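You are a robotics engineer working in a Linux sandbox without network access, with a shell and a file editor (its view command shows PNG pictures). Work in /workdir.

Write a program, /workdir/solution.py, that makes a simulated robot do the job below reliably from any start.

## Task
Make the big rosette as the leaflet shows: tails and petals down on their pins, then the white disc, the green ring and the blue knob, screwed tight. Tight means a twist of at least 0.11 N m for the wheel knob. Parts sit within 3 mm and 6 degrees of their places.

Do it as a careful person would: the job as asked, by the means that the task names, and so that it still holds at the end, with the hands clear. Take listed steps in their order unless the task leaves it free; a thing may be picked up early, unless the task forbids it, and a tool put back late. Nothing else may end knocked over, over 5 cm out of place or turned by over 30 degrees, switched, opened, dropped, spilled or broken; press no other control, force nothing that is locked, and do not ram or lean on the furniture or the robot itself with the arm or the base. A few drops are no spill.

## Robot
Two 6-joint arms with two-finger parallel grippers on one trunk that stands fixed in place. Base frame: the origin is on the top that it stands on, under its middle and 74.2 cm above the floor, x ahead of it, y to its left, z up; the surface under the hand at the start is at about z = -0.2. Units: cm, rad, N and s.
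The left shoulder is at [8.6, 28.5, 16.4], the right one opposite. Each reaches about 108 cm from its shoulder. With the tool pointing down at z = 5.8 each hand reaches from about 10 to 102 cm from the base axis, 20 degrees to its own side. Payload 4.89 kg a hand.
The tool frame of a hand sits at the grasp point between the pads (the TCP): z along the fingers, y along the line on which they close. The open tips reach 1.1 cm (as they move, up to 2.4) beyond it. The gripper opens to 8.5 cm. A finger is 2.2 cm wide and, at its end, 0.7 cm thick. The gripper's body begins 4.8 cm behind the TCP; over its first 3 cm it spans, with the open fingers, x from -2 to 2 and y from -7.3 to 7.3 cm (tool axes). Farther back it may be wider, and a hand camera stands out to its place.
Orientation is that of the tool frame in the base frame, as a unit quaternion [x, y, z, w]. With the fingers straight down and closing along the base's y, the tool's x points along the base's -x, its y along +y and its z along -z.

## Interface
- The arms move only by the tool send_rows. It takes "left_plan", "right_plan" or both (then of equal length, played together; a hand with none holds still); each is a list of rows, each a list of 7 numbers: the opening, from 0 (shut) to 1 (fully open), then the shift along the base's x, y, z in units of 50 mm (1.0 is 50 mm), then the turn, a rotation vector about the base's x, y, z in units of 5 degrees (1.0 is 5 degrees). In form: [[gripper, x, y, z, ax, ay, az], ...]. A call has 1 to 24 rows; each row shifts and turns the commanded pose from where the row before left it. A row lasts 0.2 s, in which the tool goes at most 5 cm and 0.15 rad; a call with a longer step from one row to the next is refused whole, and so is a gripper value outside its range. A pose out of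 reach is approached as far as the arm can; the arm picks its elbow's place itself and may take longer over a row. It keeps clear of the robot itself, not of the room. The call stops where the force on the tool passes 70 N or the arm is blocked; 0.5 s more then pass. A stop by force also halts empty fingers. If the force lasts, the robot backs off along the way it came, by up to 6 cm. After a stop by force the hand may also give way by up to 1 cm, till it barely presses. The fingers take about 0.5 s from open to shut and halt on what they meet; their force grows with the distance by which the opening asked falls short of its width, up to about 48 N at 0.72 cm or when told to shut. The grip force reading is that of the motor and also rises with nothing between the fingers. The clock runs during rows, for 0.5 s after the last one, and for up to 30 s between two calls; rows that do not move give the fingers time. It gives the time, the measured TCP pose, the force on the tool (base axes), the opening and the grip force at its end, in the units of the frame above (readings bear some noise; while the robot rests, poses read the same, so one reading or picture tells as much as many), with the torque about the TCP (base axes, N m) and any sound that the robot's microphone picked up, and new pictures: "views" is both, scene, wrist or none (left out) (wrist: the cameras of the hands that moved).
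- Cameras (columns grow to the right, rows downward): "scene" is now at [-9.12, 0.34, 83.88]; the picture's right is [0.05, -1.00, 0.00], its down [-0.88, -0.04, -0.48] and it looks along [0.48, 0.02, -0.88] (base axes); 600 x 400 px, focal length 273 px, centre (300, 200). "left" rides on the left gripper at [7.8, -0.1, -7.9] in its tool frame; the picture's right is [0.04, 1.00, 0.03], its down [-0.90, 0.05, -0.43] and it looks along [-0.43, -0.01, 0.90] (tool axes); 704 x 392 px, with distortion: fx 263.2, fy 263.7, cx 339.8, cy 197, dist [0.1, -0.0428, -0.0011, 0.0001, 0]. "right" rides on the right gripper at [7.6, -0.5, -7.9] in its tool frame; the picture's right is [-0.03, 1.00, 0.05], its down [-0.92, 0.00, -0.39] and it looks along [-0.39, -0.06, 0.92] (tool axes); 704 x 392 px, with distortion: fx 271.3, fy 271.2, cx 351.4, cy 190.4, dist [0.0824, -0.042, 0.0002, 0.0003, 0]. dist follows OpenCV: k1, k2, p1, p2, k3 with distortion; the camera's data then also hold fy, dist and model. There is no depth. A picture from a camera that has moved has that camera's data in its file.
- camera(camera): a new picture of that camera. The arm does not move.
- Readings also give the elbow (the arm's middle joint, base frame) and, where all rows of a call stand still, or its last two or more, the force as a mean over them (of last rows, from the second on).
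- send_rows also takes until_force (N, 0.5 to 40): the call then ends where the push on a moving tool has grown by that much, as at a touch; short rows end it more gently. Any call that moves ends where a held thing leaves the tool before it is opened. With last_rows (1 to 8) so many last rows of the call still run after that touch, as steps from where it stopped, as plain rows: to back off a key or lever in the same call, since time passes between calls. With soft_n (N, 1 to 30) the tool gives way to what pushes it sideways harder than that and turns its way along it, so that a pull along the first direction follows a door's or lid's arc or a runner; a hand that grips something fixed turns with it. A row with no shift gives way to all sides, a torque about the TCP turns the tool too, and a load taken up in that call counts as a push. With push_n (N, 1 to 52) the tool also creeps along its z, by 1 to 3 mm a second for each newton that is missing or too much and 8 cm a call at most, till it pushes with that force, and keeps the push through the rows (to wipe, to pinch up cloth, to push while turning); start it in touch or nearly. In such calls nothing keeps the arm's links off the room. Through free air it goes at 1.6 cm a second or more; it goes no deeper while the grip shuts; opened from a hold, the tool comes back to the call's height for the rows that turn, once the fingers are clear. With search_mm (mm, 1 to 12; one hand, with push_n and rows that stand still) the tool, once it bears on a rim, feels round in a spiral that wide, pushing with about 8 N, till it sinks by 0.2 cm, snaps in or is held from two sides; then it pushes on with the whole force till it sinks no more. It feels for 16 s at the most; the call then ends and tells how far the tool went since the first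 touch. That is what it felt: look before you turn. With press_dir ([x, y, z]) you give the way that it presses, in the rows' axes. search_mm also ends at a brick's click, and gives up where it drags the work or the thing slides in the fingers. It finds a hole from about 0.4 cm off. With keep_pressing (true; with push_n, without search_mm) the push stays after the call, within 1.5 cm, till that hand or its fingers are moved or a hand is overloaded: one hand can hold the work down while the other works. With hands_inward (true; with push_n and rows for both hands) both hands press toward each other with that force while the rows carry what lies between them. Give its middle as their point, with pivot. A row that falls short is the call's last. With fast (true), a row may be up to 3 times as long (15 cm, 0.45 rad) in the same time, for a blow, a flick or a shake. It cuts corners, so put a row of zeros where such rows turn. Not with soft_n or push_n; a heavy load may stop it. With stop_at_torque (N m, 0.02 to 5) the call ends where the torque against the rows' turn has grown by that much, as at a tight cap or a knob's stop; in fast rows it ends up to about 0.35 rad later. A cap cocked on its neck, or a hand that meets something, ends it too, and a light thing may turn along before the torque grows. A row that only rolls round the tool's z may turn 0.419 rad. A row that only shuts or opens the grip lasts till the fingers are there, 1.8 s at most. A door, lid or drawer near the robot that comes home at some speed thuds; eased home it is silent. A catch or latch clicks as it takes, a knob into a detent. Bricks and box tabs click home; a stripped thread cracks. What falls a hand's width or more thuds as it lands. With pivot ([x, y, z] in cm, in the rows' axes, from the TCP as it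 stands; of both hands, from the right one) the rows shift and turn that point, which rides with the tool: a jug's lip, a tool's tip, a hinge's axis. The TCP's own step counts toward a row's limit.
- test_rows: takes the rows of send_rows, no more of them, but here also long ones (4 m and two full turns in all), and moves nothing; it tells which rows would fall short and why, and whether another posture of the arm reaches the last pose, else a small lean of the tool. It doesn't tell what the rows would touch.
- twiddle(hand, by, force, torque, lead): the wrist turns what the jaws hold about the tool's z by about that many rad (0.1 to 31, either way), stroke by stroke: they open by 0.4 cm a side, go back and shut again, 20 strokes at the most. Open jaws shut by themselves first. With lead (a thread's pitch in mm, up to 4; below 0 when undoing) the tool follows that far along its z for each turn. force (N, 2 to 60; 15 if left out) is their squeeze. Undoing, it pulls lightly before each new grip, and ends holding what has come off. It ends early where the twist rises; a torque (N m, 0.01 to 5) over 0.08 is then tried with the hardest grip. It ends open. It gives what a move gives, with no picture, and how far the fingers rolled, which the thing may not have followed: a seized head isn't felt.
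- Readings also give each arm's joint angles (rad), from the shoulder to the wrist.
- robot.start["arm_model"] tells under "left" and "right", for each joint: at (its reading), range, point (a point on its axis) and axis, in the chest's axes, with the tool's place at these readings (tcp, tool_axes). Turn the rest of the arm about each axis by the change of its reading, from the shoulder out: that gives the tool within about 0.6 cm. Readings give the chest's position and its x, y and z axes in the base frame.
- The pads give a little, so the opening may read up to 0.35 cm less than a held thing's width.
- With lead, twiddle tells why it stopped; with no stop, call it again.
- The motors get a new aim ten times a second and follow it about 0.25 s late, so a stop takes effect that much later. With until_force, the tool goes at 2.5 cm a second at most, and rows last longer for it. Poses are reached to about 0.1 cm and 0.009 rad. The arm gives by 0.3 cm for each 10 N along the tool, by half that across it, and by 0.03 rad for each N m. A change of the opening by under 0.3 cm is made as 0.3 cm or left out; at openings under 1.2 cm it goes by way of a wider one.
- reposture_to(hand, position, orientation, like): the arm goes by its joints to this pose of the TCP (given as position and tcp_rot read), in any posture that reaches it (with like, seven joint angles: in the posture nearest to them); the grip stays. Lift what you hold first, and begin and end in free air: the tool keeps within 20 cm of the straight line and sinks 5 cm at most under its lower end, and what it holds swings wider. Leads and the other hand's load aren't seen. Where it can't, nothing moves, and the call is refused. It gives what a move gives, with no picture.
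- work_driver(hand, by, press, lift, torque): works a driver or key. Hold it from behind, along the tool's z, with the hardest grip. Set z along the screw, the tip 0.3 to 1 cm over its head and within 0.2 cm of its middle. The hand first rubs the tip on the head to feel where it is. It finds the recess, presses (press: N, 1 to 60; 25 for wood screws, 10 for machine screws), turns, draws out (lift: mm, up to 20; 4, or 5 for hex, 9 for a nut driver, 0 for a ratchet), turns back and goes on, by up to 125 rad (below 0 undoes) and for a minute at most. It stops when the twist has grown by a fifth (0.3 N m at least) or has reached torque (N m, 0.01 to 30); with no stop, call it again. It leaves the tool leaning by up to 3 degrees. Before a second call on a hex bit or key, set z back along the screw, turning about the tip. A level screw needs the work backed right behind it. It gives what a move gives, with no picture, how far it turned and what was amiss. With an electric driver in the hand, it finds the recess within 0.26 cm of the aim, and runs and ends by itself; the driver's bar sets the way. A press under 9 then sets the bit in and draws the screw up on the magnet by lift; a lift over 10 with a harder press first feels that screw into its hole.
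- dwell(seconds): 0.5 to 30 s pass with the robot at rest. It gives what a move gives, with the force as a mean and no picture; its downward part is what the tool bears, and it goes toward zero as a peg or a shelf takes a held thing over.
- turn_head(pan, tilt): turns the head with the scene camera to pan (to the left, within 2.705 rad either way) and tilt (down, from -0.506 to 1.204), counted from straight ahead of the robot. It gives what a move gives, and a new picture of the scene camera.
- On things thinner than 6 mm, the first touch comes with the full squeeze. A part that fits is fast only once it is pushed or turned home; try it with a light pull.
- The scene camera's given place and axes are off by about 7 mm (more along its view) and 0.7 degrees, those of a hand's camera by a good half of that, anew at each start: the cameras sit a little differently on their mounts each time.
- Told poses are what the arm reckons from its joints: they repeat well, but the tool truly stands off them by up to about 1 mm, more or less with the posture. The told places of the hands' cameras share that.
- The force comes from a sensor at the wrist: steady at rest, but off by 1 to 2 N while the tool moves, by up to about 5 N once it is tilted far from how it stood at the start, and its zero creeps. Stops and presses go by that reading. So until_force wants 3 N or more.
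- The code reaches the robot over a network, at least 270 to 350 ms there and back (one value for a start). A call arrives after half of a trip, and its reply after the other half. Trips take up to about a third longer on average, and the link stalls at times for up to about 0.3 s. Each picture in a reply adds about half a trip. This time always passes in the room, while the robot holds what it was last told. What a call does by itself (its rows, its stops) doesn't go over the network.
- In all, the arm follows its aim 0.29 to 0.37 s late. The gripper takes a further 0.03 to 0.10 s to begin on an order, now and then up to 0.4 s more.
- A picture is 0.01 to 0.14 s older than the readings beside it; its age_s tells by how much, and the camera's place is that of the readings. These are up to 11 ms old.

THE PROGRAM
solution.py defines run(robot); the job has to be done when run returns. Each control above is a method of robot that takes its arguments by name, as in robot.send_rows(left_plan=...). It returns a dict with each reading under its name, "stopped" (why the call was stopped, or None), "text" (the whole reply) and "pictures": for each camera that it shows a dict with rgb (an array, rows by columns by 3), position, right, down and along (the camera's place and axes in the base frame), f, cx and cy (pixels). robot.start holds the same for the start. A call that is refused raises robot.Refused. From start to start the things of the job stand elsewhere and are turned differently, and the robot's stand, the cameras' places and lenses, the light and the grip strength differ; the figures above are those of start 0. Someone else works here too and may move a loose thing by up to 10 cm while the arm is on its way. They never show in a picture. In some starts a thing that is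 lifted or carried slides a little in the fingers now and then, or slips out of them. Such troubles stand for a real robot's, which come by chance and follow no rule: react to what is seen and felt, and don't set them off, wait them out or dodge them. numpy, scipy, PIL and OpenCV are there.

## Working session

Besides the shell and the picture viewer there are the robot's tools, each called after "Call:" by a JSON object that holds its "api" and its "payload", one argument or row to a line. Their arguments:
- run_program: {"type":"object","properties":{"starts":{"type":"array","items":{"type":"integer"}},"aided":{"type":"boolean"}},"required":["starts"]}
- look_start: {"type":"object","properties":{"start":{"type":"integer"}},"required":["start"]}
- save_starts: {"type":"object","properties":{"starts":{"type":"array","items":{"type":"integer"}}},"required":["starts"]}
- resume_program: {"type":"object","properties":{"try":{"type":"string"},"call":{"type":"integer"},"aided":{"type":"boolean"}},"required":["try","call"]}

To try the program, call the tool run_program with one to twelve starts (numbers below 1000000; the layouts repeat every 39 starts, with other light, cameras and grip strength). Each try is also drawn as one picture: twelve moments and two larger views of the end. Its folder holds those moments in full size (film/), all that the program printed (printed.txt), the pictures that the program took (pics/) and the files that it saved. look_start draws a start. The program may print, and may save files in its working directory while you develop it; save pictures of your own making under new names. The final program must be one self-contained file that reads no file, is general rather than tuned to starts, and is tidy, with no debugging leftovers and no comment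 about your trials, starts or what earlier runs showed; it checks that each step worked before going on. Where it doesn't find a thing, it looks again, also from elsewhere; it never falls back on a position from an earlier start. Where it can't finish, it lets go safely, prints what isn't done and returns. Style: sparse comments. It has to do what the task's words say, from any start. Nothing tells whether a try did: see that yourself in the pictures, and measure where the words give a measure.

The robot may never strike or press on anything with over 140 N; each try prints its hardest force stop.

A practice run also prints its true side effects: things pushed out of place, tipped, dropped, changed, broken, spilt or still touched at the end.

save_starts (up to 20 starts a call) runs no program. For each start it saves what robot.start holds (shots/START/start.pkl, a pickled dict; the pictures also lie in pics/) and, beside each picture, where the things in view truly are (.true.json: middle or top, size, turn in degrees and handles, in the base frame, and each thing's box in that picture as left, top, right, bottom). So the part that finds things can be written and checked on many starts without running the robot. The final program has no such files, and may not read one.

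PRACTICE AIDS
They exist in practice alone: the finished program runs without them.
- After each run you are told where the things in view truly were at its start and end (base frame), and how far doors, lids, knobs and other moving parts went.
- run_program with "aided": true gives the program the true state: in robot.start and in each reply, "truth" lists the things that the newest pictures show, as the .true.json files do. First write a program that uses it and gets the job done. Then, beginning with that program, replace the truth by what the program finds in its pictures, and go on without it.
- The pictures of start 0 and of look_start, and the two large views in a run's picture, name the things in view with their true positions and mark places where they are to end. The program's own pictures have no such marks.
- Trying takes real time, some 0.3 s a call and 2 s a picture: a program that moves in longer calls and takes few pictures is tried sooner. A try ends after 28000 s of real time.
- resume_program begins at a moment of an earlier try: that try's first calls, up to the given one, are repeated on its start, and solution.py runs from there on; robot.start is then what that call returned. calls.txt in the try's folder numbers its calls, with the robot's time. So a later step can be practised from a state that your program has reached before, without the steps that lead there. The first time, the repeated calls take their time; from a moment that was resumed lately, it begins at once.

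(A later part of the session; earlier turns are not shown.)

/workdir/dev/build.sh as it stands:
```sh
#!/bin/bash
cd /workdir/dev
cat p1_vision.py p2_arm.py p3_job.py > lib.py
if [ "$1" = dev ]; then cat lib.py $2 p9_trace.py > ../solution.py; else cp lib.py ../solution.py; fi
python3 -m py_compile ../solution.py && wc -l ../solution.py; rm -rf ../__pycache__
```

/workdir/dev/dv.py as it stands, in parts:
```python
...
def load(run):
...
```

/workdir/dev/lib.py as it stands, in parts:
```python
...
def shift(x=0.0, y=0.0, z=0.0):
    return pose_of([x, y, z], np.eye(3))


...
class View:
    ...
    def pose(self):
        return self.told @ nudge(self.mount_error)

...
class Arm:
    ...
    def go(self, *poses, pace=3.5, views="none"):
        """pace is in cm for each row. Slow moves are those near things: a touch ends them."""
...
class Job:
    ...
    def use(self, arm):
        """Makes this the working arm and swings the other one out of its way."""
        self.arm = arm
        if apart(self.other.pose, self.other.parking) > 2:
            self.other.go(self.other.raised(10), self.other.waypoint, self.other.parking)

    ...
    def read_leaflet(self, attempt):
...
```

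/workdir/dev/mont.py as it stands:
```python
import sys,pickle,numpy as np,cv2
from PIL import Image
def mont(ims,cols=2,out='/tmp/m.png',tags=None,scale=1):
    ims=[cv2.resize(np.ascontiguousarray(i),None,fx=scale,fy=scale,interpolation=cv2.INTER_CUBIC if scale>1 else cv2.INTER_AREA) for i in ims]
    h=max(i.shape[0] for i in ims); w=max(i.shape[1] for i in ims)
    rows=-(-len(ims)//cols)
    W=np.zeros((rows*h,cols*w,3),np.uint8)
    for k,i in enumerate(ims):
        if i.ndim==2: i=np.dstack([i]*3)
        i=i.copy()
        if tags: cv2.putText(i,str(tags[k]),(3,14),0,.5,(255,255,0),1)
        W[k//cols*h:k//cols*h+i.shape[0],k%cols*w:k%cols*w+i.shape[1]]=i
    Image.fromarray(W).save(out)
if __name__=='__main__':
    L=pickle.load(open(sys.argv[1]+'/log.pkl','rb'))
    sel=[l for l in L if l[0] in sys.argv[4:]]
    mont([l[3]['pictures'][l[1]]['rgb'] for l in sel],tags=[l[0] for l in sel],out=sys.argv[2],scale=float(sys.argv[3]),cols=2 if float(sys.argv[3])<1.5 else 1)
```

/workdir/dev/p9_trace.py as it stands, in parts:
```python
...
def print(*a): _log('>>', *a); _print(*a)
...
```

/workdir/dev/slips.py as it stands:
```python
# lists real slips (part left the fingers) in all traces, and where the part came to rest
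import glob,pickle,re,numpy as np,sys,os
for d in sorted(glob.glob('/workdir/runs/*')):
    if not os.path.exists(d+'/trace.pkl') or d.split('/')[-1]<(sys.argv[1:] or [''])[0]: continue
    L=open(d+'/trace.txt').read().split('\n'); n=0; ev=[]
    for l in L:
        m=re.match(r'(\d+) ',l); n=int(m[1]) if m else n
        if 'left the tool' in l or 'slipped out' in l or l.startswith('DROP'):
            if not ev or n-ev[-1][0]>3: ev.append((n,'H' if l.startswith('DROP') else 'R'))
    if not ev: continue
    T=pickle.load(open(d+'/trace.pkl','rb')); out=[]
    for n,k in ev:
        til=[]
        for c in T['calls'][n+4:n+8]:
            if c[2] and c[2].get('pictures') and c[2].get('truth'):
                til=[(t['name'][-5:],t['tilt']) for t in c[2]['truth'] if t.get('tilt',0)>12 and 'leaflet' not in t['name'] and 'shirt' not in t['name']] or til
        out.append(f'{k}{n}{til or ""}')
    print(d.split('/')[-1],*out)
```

View /tmp/m.png

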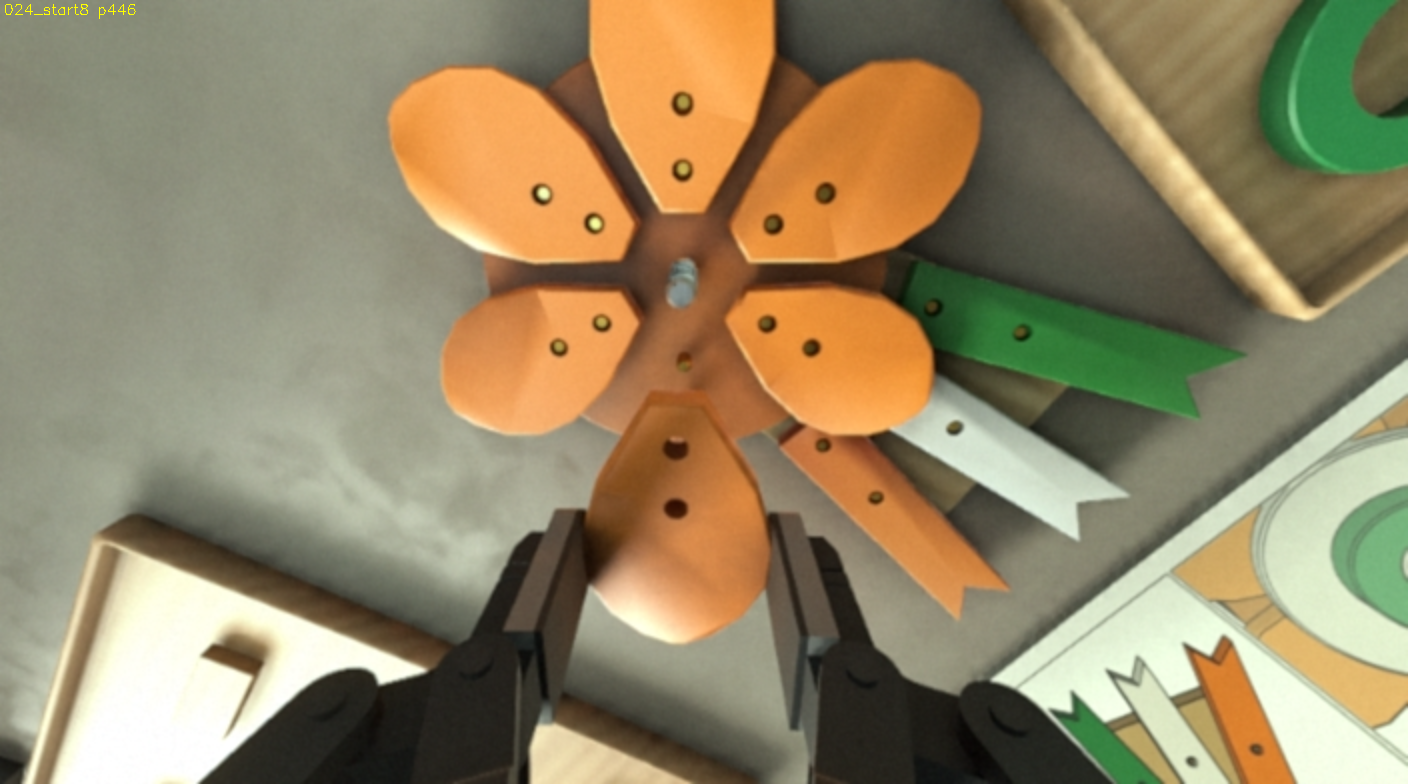

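```bash
cd /workdir; dev/build.sh; grep -n "truth\|_log\|open(" solution.py
```

```text
1274 ../solution.py
```

Call:
{"api": "run_program", "payload": {
  "starts": [20,21,22,23,24,25,26,27,28]
}}

```text
start 20: the program ran to its end; ended at 1326 s after 526 calls; force stops 0; side effects: none; picture: runs/039_start20/film.png
truly, at the start (base frame, cm): rosette backing middle [32.2, 16.8, 2.1], turned -71.0 degrees; rosette petal middle [29.7, -10.7, 1.3], turned -89.0 degrees; rosette petal middle [30.5, -22.4, 1.3], turned -167.0 degrees; rosette petal middle [37.5, -9.2, 1.3], turned 120.0 degrees; rosette petal middle [38.4, -22.3, 1.3], turned 135.0 degrees; rosette petal middle [46.7, -10.6, 1.3], turned -119.0 degrees; rosette petal middle [46.5, -21.2, 1.3], turned -89.0 degrees; rosette tail middle [28.3, 53.0, 1.3], turned -176.0 degrees; rosette tail middle [28.7, 46.8, 1.3], turned -176.0 degrees; rosette tail middle [29.1, 40.7, 1.3], turned -176.0 degrees; rosette disc middle [40.1, 49.3, 1.0], turned -158.0 degrees; rosette ring middle [41.8, 35.4, 0.7], turned -85.0 degrees; rosette parts tray middle [35.8, 43.1, 0.5], turned -86.0 degrees; big rosette leaflet middle [63.0, 18.3, 13.0], turned -86.0 degrees; petal tray middle [38.1, -15.9, 0.5], turned -89.0 degrees
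truly, at the end (base frame, cm): rosette backing middle [32.4, 17.1, 2.1], turned -76.0 degrees; rosette petal middle [40.6, 19.1, 1.7], turned 14.0 degrees; rosette petal middle [34.5, 13.1, 1.7], turned -103.0 degrees; rosette petal middle [39.2, 14.2, 1.7], turned -46.0 degrees; rosette petal middle [37.2, 22.7, 1.7], turned 73.0 degrees; rosette petal middle [32.3, 21.6, 1.7], turned 133.0 degrees; rosette petal middle [30.8, 16.8, 1.7], turned -167.0 degrees; rosette tail middle [24.1, 18.9, 0.9], turned -180.0 degrees; rosette tail middle [24.5, 15.2, 0.9], turned -166.0 degrees; rosette tail middle [25.9, 11.6, 0.9], turned -153.0 degrees; rosette disc middle [35.7, 17.9, 2.8], turned 67.0 degrees; rosette ring middle [35.8, 18.0, 3.1], turned 135.0 degrees; wheel knob middle [35.8, 17.9, 4.3], turned -146.0 degrees; petal tray middle [38.1, -15.9, 0.5], turned -89.0 degrees; big rosette leaflet middle [63.0, 18.3, 13.0], turned -86.0 degrees; rosette parts tray middle [35.8, 43.1, 0.5], turned -86.0 degrees

start 21: the program ran to its end; ended at 1234 s after 513 calls; force stops 0; side effects: none; picture: runs/039_start21/film.png
truly, at the start (base frame, cm): rosette backing middle [36.8, 10.6, 1.7], turned -14.0 degrees; rosette petal middle [29.2, -10.3, 0.9], turned 50.0 degrees; rosette petal middle [29.6, -19.1, 0.9], turned -29.0 degrees; rosette petal middle [37.4, -8.4, 0.9], turned -71.0 degrees; rosette petal middle [37.6, -21.3, 0.9], turned 58.0 degrees; rosette petal middle [46.3, -9.3, 0.9], turned -91.0 degrees; rosette petal middle [46.1, -19.9, 0.9], turned -91.0 degrees; rosette tail middle [33.6, 53.4, 0.9], turned -26.0 degrees; rosette tail middle [32.8, 48.2, 0.9], turned 170.0 degrees; rosette tail middle [31.8,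 42.5, 0.9], turned 170.0 degrees; rosette disc middle [48.2, 48.2, 0.6], turned -170.0 degrees; rosette ring middle [42.4, 35.0, 0.3], turned -134.0 degrees; big rosette leaflet middle [64.0, 14.5, 12.6], turned -91.0 degrees; petal tray middle [37.6, -14.5, 0.1], turned -91.0 degrees; rosette parts tray middle [38.4, 43.2, 0.1], turned -100.0 degrees
truly, at the end (base frame, cm): rosette backing middle [36.8, 13.1, 1.7], turned -18.0 degrees; rosette petal middle [36.3, 11.7, 1.3], turned -108.0 degrees; rosette petal middle [33.0, 15.4, 1.3], turned -170.0 degrees; rosette petal middle [39.5, 21.1, 1.3], turned 71.0 degrees; rosette petal middle [42.8, 17.4, 1.3], turned 12.0 degrees; rosette petal middle [34.6, 20.2, 1.3], turned 130.0 degrees; rosette petal middle [41.3, 12.8, 1.3], turned -44.0 degrees; rosette tail middle [30.9, 7.1, 0.5], turned -123.0 degrees; rosette tail middle [34.3, 5.5, 0.5], turned -108.0 degrees; rosette tail middle [38.1, 4.8, 0.5], turned -94.0 degrees; rosette disc middle [37.8, 16.4, 2.4], turned 58.0 degrees; rosette ring middle [37.7, 16.3, 2.6], turned 91.0 degrees; wheel knob middle [37.9, 16.4, 3.8], turned 5.0 degrees; big rosette leaflet middle [64.0, 14.5, 12.6], turned -91.0 degrees; petal tray middle [37.6, -14.5, 0.1], turned -91.0 degrees; rosette parts tray middle [38.4, 43.1, 0.1], turned -100.0 degrees

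start 22: the program ran to its end; ended at 1059 s after 431 calls; force stops 0; side effects: none; picture: runs/039_start22/film.png
truly, at the start (base frame, cm): rosette backing middle [26.6, 4.4, 1.5], turned -164.0 degrees; rosette petal middle [31.1, -22.2, 0.6], turned -91.0 degrees; rosette petal middle [31.8, -30.6, 0.6], turned -102.0 degrees; rosette petal middle [39.2, -20.3, 0.6], turned -89.0 degrees; rosette petal middle [39.7, -33.1, 0.6], turned 105.0 degrees; rosette petal middle [47.7, -20.1, 0.6], turned -89.0 degrees; rosette petal middle [48.2, -29.5, 0.6], turned 104.0 degrees; rosette tail middle [29.1, 41.0, 0.7], turned -147.0 degrees; rosette tail middle [31.4, 29.9, 0.7], turned -142.0 degrees; rosette tail middle [30.1, 35.7, 0.7], turned -137.0 degrees; rosette disc middle [44.0, 39.5, 0.4], turned -143.0 degrees; rosette ring middle [43.3, 24.0, 0.1], turned 162.0 degrees; wheel knob middle [26.6, 21.1, 0.3], turned -61.0 degrees; big rosette leaflet middle [64.2, 6.6, 12.3], turned -88.0 degrees; petal tray middle [39.3, -25.9, -0.2], turned -89.0 degrees; rosette parts tray middle [36.9, 31.9, -0.2], turned -88.0 degrees
truly, at the end (base frame, cm): rosette backing middle [27.2, 1.1, 1.5], turned -168.0 degrees; rosette petal middle [22.9, -0.7, 1.1], turned 160.0 degrees; rosette petal middle [31.9, 1.0, 1.1], turned 41.0 degrees; rosette petal middle [24.0, -5.9, 1.1], turned -138.0 degrees; rosette petal middle [27.0, 2.7, 1.1], turned 100.0 degrees; rosette petal middle [29.1, -7.5, 1.1], turned -75.0 degrees; rosette petal middle [32.9, -4.1, 1.1], turned -18.0 degrees; rosette tail middle [29.5, 9.7, 0.2], turned 88.0 degrees; rosette tail middle [25.5, 9.4, 0.2], turned 102.0 degrees; rosette tail middle [21.7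, 8.1, 0.2], turned 117.0 degrees; rosette disc middle [27.8, -2.4, 2.3], turned 106.0 degrees; rosette ring middle [27.9, -2.3, 2.5], turned 6.0 degrees; wheel knob middle [27.9, -2.4, 3.8], turned -138.0 degrees; petal tray middle [39.3, -25.9, -0.2], turned -89.0 degrees; white t-shirt middle [43.3, -50.9, 2.2], its own corners (two of the hem, then the upper outer ends) [[35.4, -51.5, -0.8], [42.6, -50.5, -0.8], [48.4, -60.6, -0.8], [37.6, -43.3, -0.8]], the middle of its top edge [51.7, -53.0, -0.5], 20% lying open; big rosette leaflet middle [64.2, 6.6, 12.3], turned -88.0 degrees

start 23: the program ran to its end; ended at 1140 s after 453 calls; force stops 0; side effects: none; picture: runs/039_start23/film.png
truly, at the start (base frame, cm): rosette backing middle [31.1, 8.3, 1.5], turned 14.0 degrees; rosette petal middle [29.5, -14.4, 0.7], turned 111.0 degrees; rosette petal middle [27.8, -27.2, 0.7], turned 66.0 degrees; rosette petal middle [35.8, -13.2, 0.7], turned -25.0 degrees; rosette petal middle [36.3, -27.7, 0.7], turned 99.0 degrees; rosette petal middle [44.1, -15.2, 0.7], turned -92.0 degrees; rosette petal middle [43.3, -25.9, 0.7], turned 4.0 degrees; rosette tail middle [29.2, 44.0, 0.7], turned 177.0 degrees; rosette tail middle [28.9, 38.4, 0.7], turned 177.0 degrees; rosette disc middle [41.8, 43.4, 0.4], turned -119.0 degrees; rosette ring middle [42.1, 30.6, 0.1], turned 45.0 degrees; wheel knob middle [28.0, 29.2, 0.3], turned 145.0 degrees; big rosette leaflet middle [61.3, 4.4, 12.4], turned -91.0 degrees; petal tray middle [36.1, -20.7, -0.1], turned -92.0 degrees; rosette parts tray middle [35.2, 39.8, -0.1], turned -93.0 degrees
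truly, at the end (base frame, cm): rosette backing middle [31.1, 8.3, 1.5], turned 12.0 degrees; rosette petal middle [34.2, 15.2, 1.1], turned 43.0 degrees; rosette petal middle [25.5, 13.5, 1.1], turned 160.0 degrees; rosette petal middle [35.3, 10.2, 1.1], turned -17.0 degrees; rosette petal middle [26.6, 8.4, 1.1], turned -137.0 degrees; rosette petal middle [29.4, 16.9, 1.1], turned 102.0 degrees; rosette petal middle [31.5, 6.8, 1.1], turned -77.0 degrees; rosette tail middle [29.1, -0.1, 0.3], turned -90.0 degrees; rosette tail middle [32.9, 0.2, 0.3], turned -76.0 degrees; rosette tail middle [36.6, 1.6, 0.3], turned -62.0 degrees; rosette disc middle [30.4, 11.9, 2.3], turned 122.0 degrees; rosette ring middle [30.4, 11.8, 2.5], turned -123.0 degrees; wheel knob middle [30.4, 11.8, 3.7], turned -109.0 degrees; petal tray middle [36.2, -20.6, -0.1], turned -92.0 degrees; big rosette leaflet middle [61.3, 4.4, 12.4], turned -91.0 degrees; rosette parts tray middle [35.2, 39.8, -0.1], turned -93.0 degrees

start 24: the program ran to its end; ended at 105 s after 38 calls; force stops 0; side effects: pressed on wally- with the arm or base; picture: runs/039_start24/film.png
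truly, at the start (base frame, cm): rosette backing middle [41.3, -12.1, 1.7], turned 118.0 degrees; rosette petal middle [33.9, -39.4, 0.8], turned -53.0 degrees; rosette petal middle [35.5, -48.6, 0.8], turned -82.0 degrees; rosette petal middle [42.9, -38.5, 0.8], turned 109.0 degrees; rosette petal middle [44.1, -49.6, 0.8], turned 84.0 degrees; rosette petal middle [52.5, -37.7, 0.8], turned -67.0 degrees; rosette petal middle [53.9, -45.4, 0.8], turned 144.0 degrees; rosette tail middle [31.3, 14.8, 0.7], turned -20.0 degrees; rosette tail middle [28.6, 20.9, 0.7], turned -177.0 degrees; rosette tail middle [28.3, 27.0, 0.7], turned 29.0 degrees; rosette disc middle [41.6, 25.1, 0.5], turned 16.0 degrees; rosette ring middle [45.5, 10.0, 0.2], turned 156.0 degrees; wheel knob middle [26.9, 9.4, 0.4], turned 77.0 degrees; big rosette leaflet middle [65.5, -6.8, 12.5], turned -84.0 degrees; white t-shirt middle [49.7, -65.0, 2.4], its own corners (two of the hem, then the upper outer ends) [[41.9, -66.4, -0.6], [49.0, -64.7, -0.6], [55.7, -74.2, -0.7], [43.4, -58.0, -0.7]], the middle of its top edge [58.3, -66.3, -0.3], 20% lying open; petal tray middle [43.7, -42.2, -0.1], turned -82.0 degrees
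truly, at the end (base frame, cm): rosette backing middle [41.3, -12.1, 1.7], turned 118.0 degrees; rosette petal middle [33.9, -39.4, 0.8], turned -53.0 degrees; rosette petal middle [35.5, -48.6, 0.8], turned -82.0 degrees; rosette petal middle [42.9, -38.5, 0.8], turned 109.0 degrees; rosette petal middle [44.1, -49.6, 0.8], turned 84.0 degrees; rosette petal middle [52.5, -37.7, 0.8], turned -67.0 degrees; rosette petal middle [53.9, -45.4, 0.8], turned 144.0 degrees; rosette tail middle [31.3, 14.8, 0.7], turned -20.0 degrees; rosette tail middle [28.6, 20.9, 0.7], turned -177.0 degrees; rosette tail middle [28.3, 27.0, 0.7], turned 29.0 degrees; rosette disc middle [41.6, 25.1, 0.5], turned 16.0 degrees; rosette ring middle [45.5, 10.0, 0.2], turned 156.0 degrees; wheel knob middle [26.9, 9.4, 0.4], turned 77.0 degrees; white t-shirt middle [49.7, -65.0, 2.4], its own corners (two of the hem, then the upper outer ends) [[41.9, -66.4, -0.6], [49.0, -64.7, -0.6], [55.7, -74.2, -0.7], [43.4, -58.0, -0.7]], the middle of its top edge [58.3, -66.3, -0.3], 20% lying open; petal tray middle [43.7, -42.2, -0.1], turned -82.0 degrees; rosette parts tray middle [35.8, 17.1, -0.1], turned -87.0 degrees
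Not done: white tail, orange tail, green tail, orange petal, orange petal, orange petal, orange petal, orange petal, orange petal, white disc, green ring, blue knob, tightening the knob. Reason: the left arm is held up.

start 25: the program ran to its end; ended at 1173 s after 465 calls; force stops 0; side effects: none; picture: runs/039_start25/film.png
truly, at the start (base frame, cm): rosette backing middle [40.4, 12.3, 2.1], turned 97.0 degrees; rosette petal middle [28.0, -14.2, 1.3], turned -85.0 degrees; rosette petal middle [29.0, -25.8, 1.3], turned -85.0 degrees; rosette petal middle [37.4, -11.6, 1.3], turned -81.0 degrees; rosette petal middle [38.0, -25.9, 1.3], turned 79.0 degrees; rosette petal middle [45.3, -11.9, 1.3], turned -142.0 degrees; rosette petal middle [46.8, -25.6, 1.3], turned -173.0 degrees; rosette tail middle [30.9, 48.9, 1.4], turned 4.0 degrees; rosette tail middle [30.8, 37.3, 1.4], turned -14.0 degrees; rosette tail middle [28.8, 43.0, 1.4], turned 1.0 degrees; rosette disc middle [42.2, 43.9, 1.0], turned 7.0 degrees; rosette ring middle [42.9, 32.2, 0.7], turned -174.0 degrees; wheel knob middle [28.6, 31.3, 0.9], turned -86.0 degrees; rosette parts tray middle [36.1, 38.8, 0.5], turned -92.0 degrees; big rosette leaflet middle [62.8, 10.7, 13.0], turned -91.0 degrees; petal tray middle [37.3, -19.2, 0.5], turned -85.0 degrees
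truly, at the end (base frame, cm): rosette backing middle [37.4, 12.3, 2.1], turned 94.0 degrees; rosette petal middle [28.6, 11.7, 1.7], turned -176.0 degrees; rosette petal middle [36.1, 16.7, 1.7], turned 64.0 degrees; rosette petal middle [31.7, 7.4, 1.7], turned -112.0 degrees; rosette petal middle [30.9, 16.4, 1.7], turned 124.0 degrees; rosette petal middle [38.9, 12.4, 1.7], turned 4.0 degrees; rosette petal middle [36.7, 7.7, 1.7], turned -56.0 degrees; rosette tail middle [45.4, 9.1, 0.9], turned -9.0 degrees; rosette tail middle [45.7, 13.0, 0.9], turned 5.0 degrees; rosette tail middle [44.9, 16.8, 0.9], turned 19.0 degrees; rosette disc middle [33.7, 12.1, 2.9], turned -133.0 degrees; rosette ring middle [33.7, 12.1, 3.1], turned 73.0 degrees; wheel knob middle [33.8, 12.0, 4.3], turned 140.0 degrees; petal tray middle [37.3, -19.2, 0.5], turned -85.0 degrees; big rosette leaflet middle [62.8, 10.7, 13.0], turned -91.0 degrees; rosette parts tray middle [36.1, 38.8, 0.5], turned -92.0 degrees

start 26: the program ran to its end; ended at 1102 s after 462 calls; force stops 0; side effects: none; picture: runs/039_start26/film.png
truly, at the start (base frame, cm): rosette backing middle [41.4, 7.8, 1.4], turned -165.0 degrees; rosette petal middle [30.1, -16.5, 0.7], turned 67.0 degrees; rosette petal middle [30.4, -28.1, 0.7], turned -100.0 degrees; rosette petal middle [38.9, -16.9, 0.7], turned 44.0 degrees; rosette petal middle [37.6, -26.4, 0.7], turned -94.0 degrees; rosette petal middle [46.8, -14.5, 0.7], turned 34.0 degrees; rosette petal middle [46.1, -27.5, 0.7], turned 6.0 degrees; rosette tail middle [31.5, 40.7, 0.6], turned 179.0 degrees; rosette tail middle [31.4, 35.2, 0.6], turned 179.0 degrees; rosette disc middle [43.4, 41.7, 0.3],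 turned 55.0 degrees; rosette ring middle [45.7, 28.4, 0.0], turned -39.0 degrees; wheel knob middle [29.8, 27.0, 0.2], turned 119.0 degrees; big rosette leaflet middle [64.9, 8.6, 12.4], turned -93.0 degrees; petal tray middle [38.0, -20.8, -0.1], turned -94.0 degrees; rosette parts tray middle [37.5, 36.8, -0.2], turned -91.0 degrees; white t-shirt middle [40.2, -45.3, 2.3], its own corners (two of the hem, then the upper outer ends) [[32.2, -45.4, -0.8], [39.5, -44.9, -0.8], [44.5, -55.4, -0.8], [35.1, -37.4, -0.8]], the middle of its top edge [48.4, -48.1, -0.4], 20% lying open
truly, at the end (base frame, cm): rosette backing middle [42.1, 8.1, 1.4], turned -172.0 degrees; rosette petal middle [41.9, 9.6, 1.0], turned 97.0 degrees; rosette petal middle [37.9, 6.6, 1.0], turned 157.0 degrees; rosette petal middle [38.6, 1.7, 1.0], turned -145.0 degrees; rosette petal middle [43.3, -0.3, 1.0], turned -79.0 degrees; rosette petal middle [47.2, 2.7, 1.0], turned -23.0 degrees; rosette petal middle [46.5, 7.7, 1.0], turned 37.0 degrees; rosette tail middle [44.8, 16.1, 0.2], turned 84.0 degrees; rosette tail middle [41.0, 16.1, 0.2], turned 98.0 degrees; rosette tail middle [37.2, 15.1, 0.2], turned 113.0 degrees; rosette disc middle [42.5, 4.7, 2.1], turned -69.0 degrees; rosette ring middle [42.4, 4.7, 2.4], turned -145.0 degrees; wheel knob middle [42.5, 4.7, 3.6], turned 57.0 degrees; petal tray middle [38.0, -20.8, -0.1], turned -94.0 degrees; big rosette leaflet middle [64.9, 8.6, 12.4], turned -93.0 degrees; white t-shirt middle [40.2, -45.3, 2.3], its own corners (two of the hem, then the upper outer ends) [[32.2, -45.4, -0.8], [39.5, -44.9, -0.8], [44.5, -55.4, -0.8], [35.1, -37.4, -0.8]], the middle of its top edge [48.4, -48.1, -0.4], 20% lying open

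start 27: the program ran to its end; ended at 1218 s after 506 calls; force stops 0; side effects: none; picture: runs/039_start27/film.png
truly, at the start (base frame, cm): rosette backing middle [39.9, 13.5, 2.1], turned 102.0 degrees; rosette petal middle [30.3, -16.2, 1.2], turned -56.0 degrees; rosette petal middle [28.6, -26.8, 1.2], turned -148.0 degrees; rosette petal middle [38.7, -12.2, 1.2], turned -33.0 degrees; rosette petal middle [37.9, -25.6, 1.2], turned -91.0 degrees; rosette petal middle [47.2, -15.1, 1.2], turned 131.0 degrees; rosette petal middle [46.5, -26.9, 1.2], turned 98.0 degrees; rosette tail middle [34.3, 47.4, 1.3], turned 179.0 degrees; rosette tail middle [32.4, 41.4, 1.3], turned 168.0 degrees; rosette tail middle [34.1, 35.6, 1.3], turned 179.0 degrees; rosette disc middle [46.6, 41.4, 1.0], turned -17.0 degrees; rosette ring middle [45.3, 30.8, 0.7], turned -86.0 degrees; wheel knob middle [22.8, 30.2, 0.4], turned 77.0 degrees; rosette parts tray middle [40.8, 37.3, 0.4], turned -91.0 degrees; petal tray middle [38.0, -19.7, 0.4], turned -91.0 degrees; big rosette leaflet middle [64.4, 11.8, 13.0], turned -91.0 degrees
truly, at the end (base frame, cm): rosette backing middle [38.9, 12.0, 2.1], turned 98.0 degrees; rosette petal middle [33.6, 6.8, 1.7], turned -109.0 degrees; rosette petal middle [37.4, 16.2, 1.7], turned 66.0 degrees; rosette petal middle [30.4, 10.9, 1.7], turned -175.0 degrees; rosette petal middle [32.4, 15.7, 1.7], turned 125.0 degrees; rosette petal middle [40.5, 12.2, 1.7], turned 8.0 degrees; rosette petal middle [38.5, 7.5, 1.7], turned -52.0 degrees; rosette tail middle [47.1, 9.3, 0.9], turned -6.0 degrees; rosette tail middle [47.1, 13.2, 0.9], turned 9.0 degrees; rosette tail middle [46.0, 16.9, 0.9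], turned 21.0 degrees; rosette disc middle [35.4, 11.6, 2.8], turned -133.0 degrees; rosette ring middle [35.4, 11.6, 3.1], turned 177.0 degrees; wheel knob middle [35.4, 11.5, 4.3], turned -30.0 degrees; petal tray middle [38.0, -19.7, 0.4], turned -91.0 degrees; big rosette leaflet middle [64.4, 11.8, 13.0], turned -91.0 degrees; rosette parts tray middle [40.8, 37.3, 0.4], turned -91.0 degrees

start 28: the program ran to its end; ended at 1119 s after 433 calls; force stops 0; side effects: none; picture: runs/039_start28/film.png
truly, at the start (base frame, cm): rosette backing middle [28.1, 0.5, 1.7], turned -18.0 degrees; rosette petal middle [28.5, -24.9, 0.9], turned -92.0 degrees; rosette petal middle [28.1, -36.1, 0.9], turned -92.0 degrees; rosette petal middle [37.6, -23.1, 0.9], turned -100.0 degrees; rosette petal middle [36.7, -34.9, 0.9], turned -63.0 degrees; rosette petal middle [46.5, -26.4, 0.9], turned -42.0 degrees; rosette petal middle [46.1, -37.6, 0.9], turned 103.0 degrees; rosette tail middle [34.7, 38.2, 0.9], turned 176.0 degrees; rosette tail middle [34.2, 32.6, 0.9], turned 176.0 degrees; rosette tail middle [33.8, 27.1, 0.9], turned 176.0 degrees; rosette disc middle [47.6, 30.8, 0.6], turned 10.0 degrees; rosette ring middle [45.6, 18.0, 0.3], turned -5.0 degrees; wheel knob middle [37.2, 19.9, 0.5], turned -27.0 degrees; big rosette leaflet middle [65.3, 1.8, 12.5], turned -95.0 degrees; rosette parts tray middle [40.2, 28.3, 0.1], turned -94.0 degrees; petal tray middle [37.0, -30.8, 0.0], turned -92.0 degrees
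truly, at the end (base frame, cm): rosette backing middle [28.1, 0.8, 1.7], turned -23.0 degrees; rosette petal middle [27.4, -0.7, 1.3], turned -114.0 degrees; rosette petal middle [24.3, 3.5, 1.3], turned -173.0 degrees; rosette petal middle [32.7, 0.0, 1.3], turned -50.0 degrees; rosette petal middle [34.7, 4.7, 1.3], turned 7.0 degrees; rosette petal middle [31.6, 8.8, 1.3], turned 66.0 degrees; rosette petal middle [26.4, 8.3, 1.3], turned 126.0 degrees; rosette tail middle [21.4, -5.1, 0.5], turned -127.0 degrees; rosette tail middle [24.9, -7.1, 0.5], turned -112.0 degrees; rosette tail middle [28.7, -8.1, 0.5], turned -99.0 degrees; rosette disc middle [29.5, 4.0, 2.5], turned -87.0 degrees; rosette ring middle [29.5, 4.0, 2.7], turned -12.0 degrees; wheel knob middle [29.5, 4.1, 4.0], turned 168.0 degrees; petal tray middle [37.0, -30.8, 0.0], turned -92.0 degrees; big rosette leaflet middle [65.3, 1.8, 12.5], turned -95.0 degrees; rosette parts tray middle [40.2, 28.3, 0.1], turned -94.0 degrees
```

View /workdir/runs/039_start24/film.png

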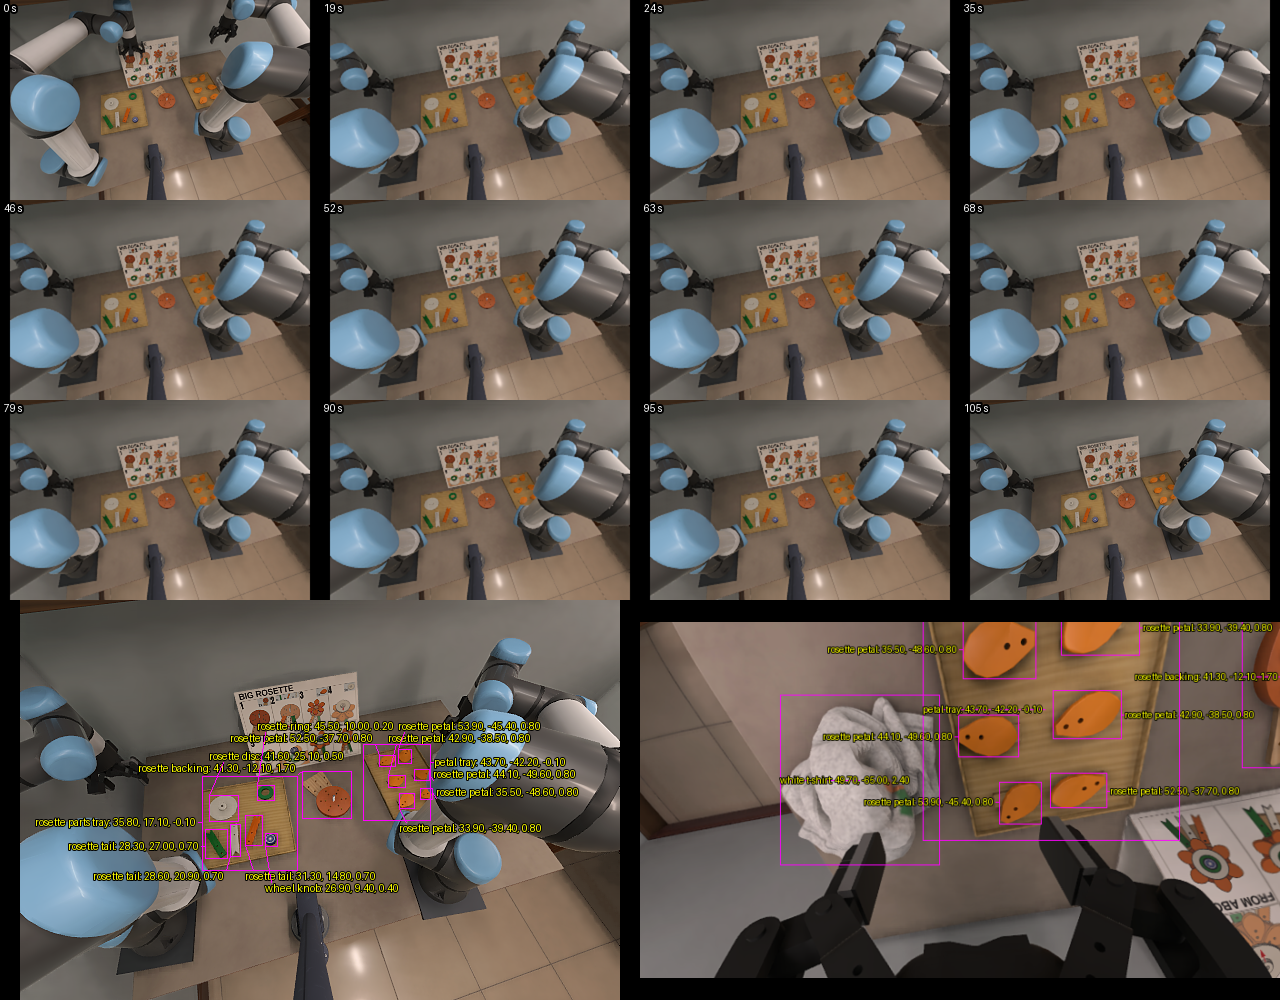

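```bash
cd /workdir; cut -c1-260 runs/039_start24/calls.txt | head -14
```

```text
1 2.2 s send_rows
2 4.5 s send_rows
3 8.5 s send_rows
4 10.4 s send_rows
5 18.9 s send_rows
6 20.2 s send_rows
7 24.3 s send_rows
8 25.6 s send_rows
9 29.8 s send_rows
10 31.1 s send_rows
11 35.2 s send_rows
12 36.5 s send_rows
13 40.6 s send_rows
14 41.9 s send_rows
```

```bash
cd /workdir; cat > dev/p4_wall.py <<'E'


# ---- practice only: looks at the room ----
def _look(job):
    for pan, t in (0.9, 0.9), (1.5, 0.9), (-1.0, 0.8):
        job.robot.turn_head(pan=pan, tilt=t)
    for arm in job.arms:
        arm.go(shift(min(0, 36 - arm.pose[0, 3]), 0, 1) @ arm.pose)
    job.read_leaflet(0)
    print(job.leaflet.round(2))
    job.use(job.right)
Job.run = _look
E
dev/build.sh dev p4_wall.py
```

```text
1374 ../solution.py
```

Call:
{"api": "run_program", "payload": {
  "starts": [24],
  "aided": true
}}

```text
start 24: the program ran to its end; ended at 30 s after 11 calls; force stops 0; side effects: none; picture: runs/040_start24/film.png
truly, at the start (base frame, cm): rosette backing middle [41.3, -12.1, 1.7], turned 118.0 degrees; rosette petal middle [33.9, -39.4, 0.8], turned -53.0 degrees; rosette petal middle [35.5, -48.6, 0.8], turned -82.0 degrees; rosette petal middle [42.9, -38.5, 0.8], turned 109.0 degrees; rosette petal middle [44.1, -49.6, 0.8], turned 84.0 degrees; rosette petal middle [52.5, -37.7, 0.8], turned -67.0 degrees; rosette petal middle [53.9, -45.4, 0.8], turned 144.0 degrees; rosette tail middle [31.3, 14.8, 0.7], turned -20.0 degrees; rosette tail middle [28.6, 20.9, 0.7], turned -177.0 degrees; rosette tail middle [28.3, 27.0, 0.7], turned 29.0 degrees; rosette disc middle [41.6, 25.1, 0.5], turned 16.0 degrees; rosette ring middle [45.5, 10.0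, 0.2], turned 156.0 degrees; wheel knob middle [26.9, 9.4, 0.4], turned 77.0 degrees; big rosette leaflet middle [65.5, -6.8, 12.5], turned -84.0 degrees; white t-shirt middle [49.7, -65.0, 2.4], its own corners (two of the hem, then the upper outer ends) [[41.9, -66.4, -0.6], [49.0, -64.7, -0.6], [55.7, -74.2, -0.7], [43.4, -58.0, -0.7]], the middle of its top edge [58.3, -66.3, -0.3], 20% lying open; petal tray middle [43.7, -42.2, -0.1], turned -82.0 degrees
truly, at the end (base frame, cm): rosette backing middle [41.3, -12.1, 1.7], turned 118.0 degrees; rosette petal middle [33.9, -39.4, 0.8], turned -53.0 degrees; rosette petal middle [35.5, -48.6, 0.8], turned -82.0 degrees; rosette petal middle [42.9, -38.5, 0.8], turned 109.0 degrees; rosette petal middle [44.1, -49.6, 0.8], turned 84.0 degrees; rosette petal middle [52.5, -37.7, 0.8], turned -67.0 degrees; rosette petal middle [53.9, -45.4, 0.8], turned 144.0 degrees; rosette tail middle [31.3, 14.8, 0.7], turned -20.0 degrees; rosette tail middle [28.6, 20.9, 0.7], turned -177.0 degrees; rosette tail middle [28.3, 27.0, 0.7], turned 29.0 degrees; rosette disc middle [41.6, 25.1, 0.5], turned 16.0 degrees; rosette ring middle [45.5, 10.0, 0.2], turned 156.0 degrees; wheel knob middle [26.9, 9.4, 0.4], turned 77.0 degrees; white t-shirt middle [49.7, -65.0, 2.4], its own corners (two of the hem, then the upper outer ends) [[41.9, -66.4, -0.6], [49.0, -64.7, -0.6], [55.7, -74.2, -0.7], [43.4, -58.0, -0.7]], the middle of its top edge [58.3, -66.3, -0.3], 20% lying open; petal tray middle [43.7, -42.2, -0.1], turned -82.0 degrees; rosette parts tray middle [35.8, 17.1, -0.1], turned -87.0 degrees
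[[ 9.000e-02  5.000e-01 -8.600e-01  5.589e+01]
 [-1.000e+00  5.000e-02 -7.000e-02 -7.480e+00]
 [ 1.000e-02  8.700e-01  5.000e-01 -1.640e+00]
 [ 0.000e+00  0.000e+00  0.000e+00  1.000e+00]]
@ 8 the left arm is held up
Not done: white tail, orange tail, green tail, orange petal, orange petal, orange petal, orange petal, orange petal, orange petal, white disc, green ring, blue knob, tightening the knob. Reason: the left arm is held up.
calls 11 cpu 4
```

```bash
cd /workdir; cut -c1-330 runs/040_start24/trace.txt | tail -9; python3 dev/tv.py 040_start24 1 0 p0 p1 p2 p3; python3 - <<'E'
import pickle,numpy as np
T=pickle.load(open('runs/040_start24/trace.pkl','rb'))
s=T['calls'][0][2]; print(s['arm_model']['left']); print({k:v for k,v in s.items() if k.startswith('left') or k=='right_position'})
print({k:v for k,v in T['calls'][8][2].items() if k.startswith('left')})
E
```

```text
 [-1.000e+00  5.000e-02 -7.000e-02 -7.480e+00]
 [ 1.000e-02  8.700e-01  5.000e-01 -1.640e+00]
 [ 0.000e+00  0.000e+00  0.000e+00  1.000e+00]]
8 t26 use l  p [42.0, 45.8, 19.67] w 8.52 F [-0.8, 0.7, 0.3] M [-0.1, -0.13, 0.01] {'stopped': 'stopped in row 17 (left hand): the arm was blocked (forearm on something outside); the commanded pose is now the measured one', 'hardest press of base, trunk or arm so far': '78 N'}
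!! SETBACK the left arm is held up
>> Not done: white tail, orange tail, green tail, orange petal, orange petal, orange petal, orange petal, orange petal, orange petal, white disc, green ring, blue knob, tightening the knob. Reason: the left arm is held up.
9 t28 withdraw/free_hand r  p [43.94, -54.05, 19.07] w 8.52 F [-0.6, -0.2, -0.5] M [0.02, -0.07, 0.0] {'hardest press of base, trunk or arm so far': '78 N'}
10 t29 withdraw l  p [42.0, 45.79, 19.67] w 8.52 F [-0.7, 0.8, 0.4] M [-0.12, -0.11, 0.01] {'hardest press of base, trunk or arm so far': '78 N'}
11 t30 withdraw r  p [43.94, -54.04, 19.07] w 8.52 F [-1.0, 0.1, -0.3] M [-0.03, -0.11, 0.01] {'hardest press of base, trunk or arm so far': '78 N'}
{'at': [0.42586, 0.29199, 0.0, 1.43763, 1.72805, 1.57062, 0.42499], 'range': [[-2.96706, 2.96706], [-1.65806, 1.95477], [0.0, 0.0], [0.03491, 2.86234], [-1.15192, 4.76475], [-2.96706, 2.96706], [-3.05433, 3.05433]], 'point': [[6.0, 42.0, 0.0], [0.3, 29.43, 0.0], [0.3, 29.43, 0.0], [16.85, 36.31, 40.71], [52.1, 20.32, 34.51], [46.85, 8.75, 34.51], [55.95, 4.63, 24.49]], 'axis': [[0.0, 0.0, -1.0], [0.4131, 0.9107, 0.0], [0.0, 0.0, 0.0], [0.4131, 0.9107, 0.0], [-0.4131, -0.9107, 0.0], [0.9107, -0.4131, -0.0015], [0.0015, -0.0004, 1.0]], 'slides': [False, False, False, False, False, False, False], 'tcp': [55.92, 4.63, 10.29], 'tool_axes': [[-1.0, 0.0009, 0.0015], [0.0009, 1.0, 0.0004], [-0.0015, 0.0004, -1.0]]}
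{'left_position': [55.93, 4.61, 26.68], 'left_tcp_rot': [0.001, 1.0, 0.0, -0.001], 'left_wrist_force': [0.0, 0.0, 0.0], 'left_moment': [0.0, 0.0, 0.0], 'left_grip_width': 8.52, 'left_grasp_force': 0.2, 'left_joint angles': [0.426, 0.291, 0.0, 1.438, 1.728, 1.571, 0.424], 'left_elbow': [16.91, 36.29, 57.12], 'right_position': [56.41, -47.81, 31.57]}
{'left_position': [42.0, 45.8, 19.67], 'left_tcp_rot': [-0.014, 1.0, -0.001, 0.001], 'left_wrist_force': [-0.8, 0.7, 0.3], 'left_moment': [-0.1, -0.13, 0.01], 'left_grip_width': 8.52, 'left_grasp_force': 0.0, 'left_joint angles': [-0.485, -0.321, 0.0, 2.225, 1.906, 1.569, -0.459], 'left_elbow': [-5.51, 35.09, 56.7], "left joints allow a turn about the tool's z of": [2.443, -3.491]}
```

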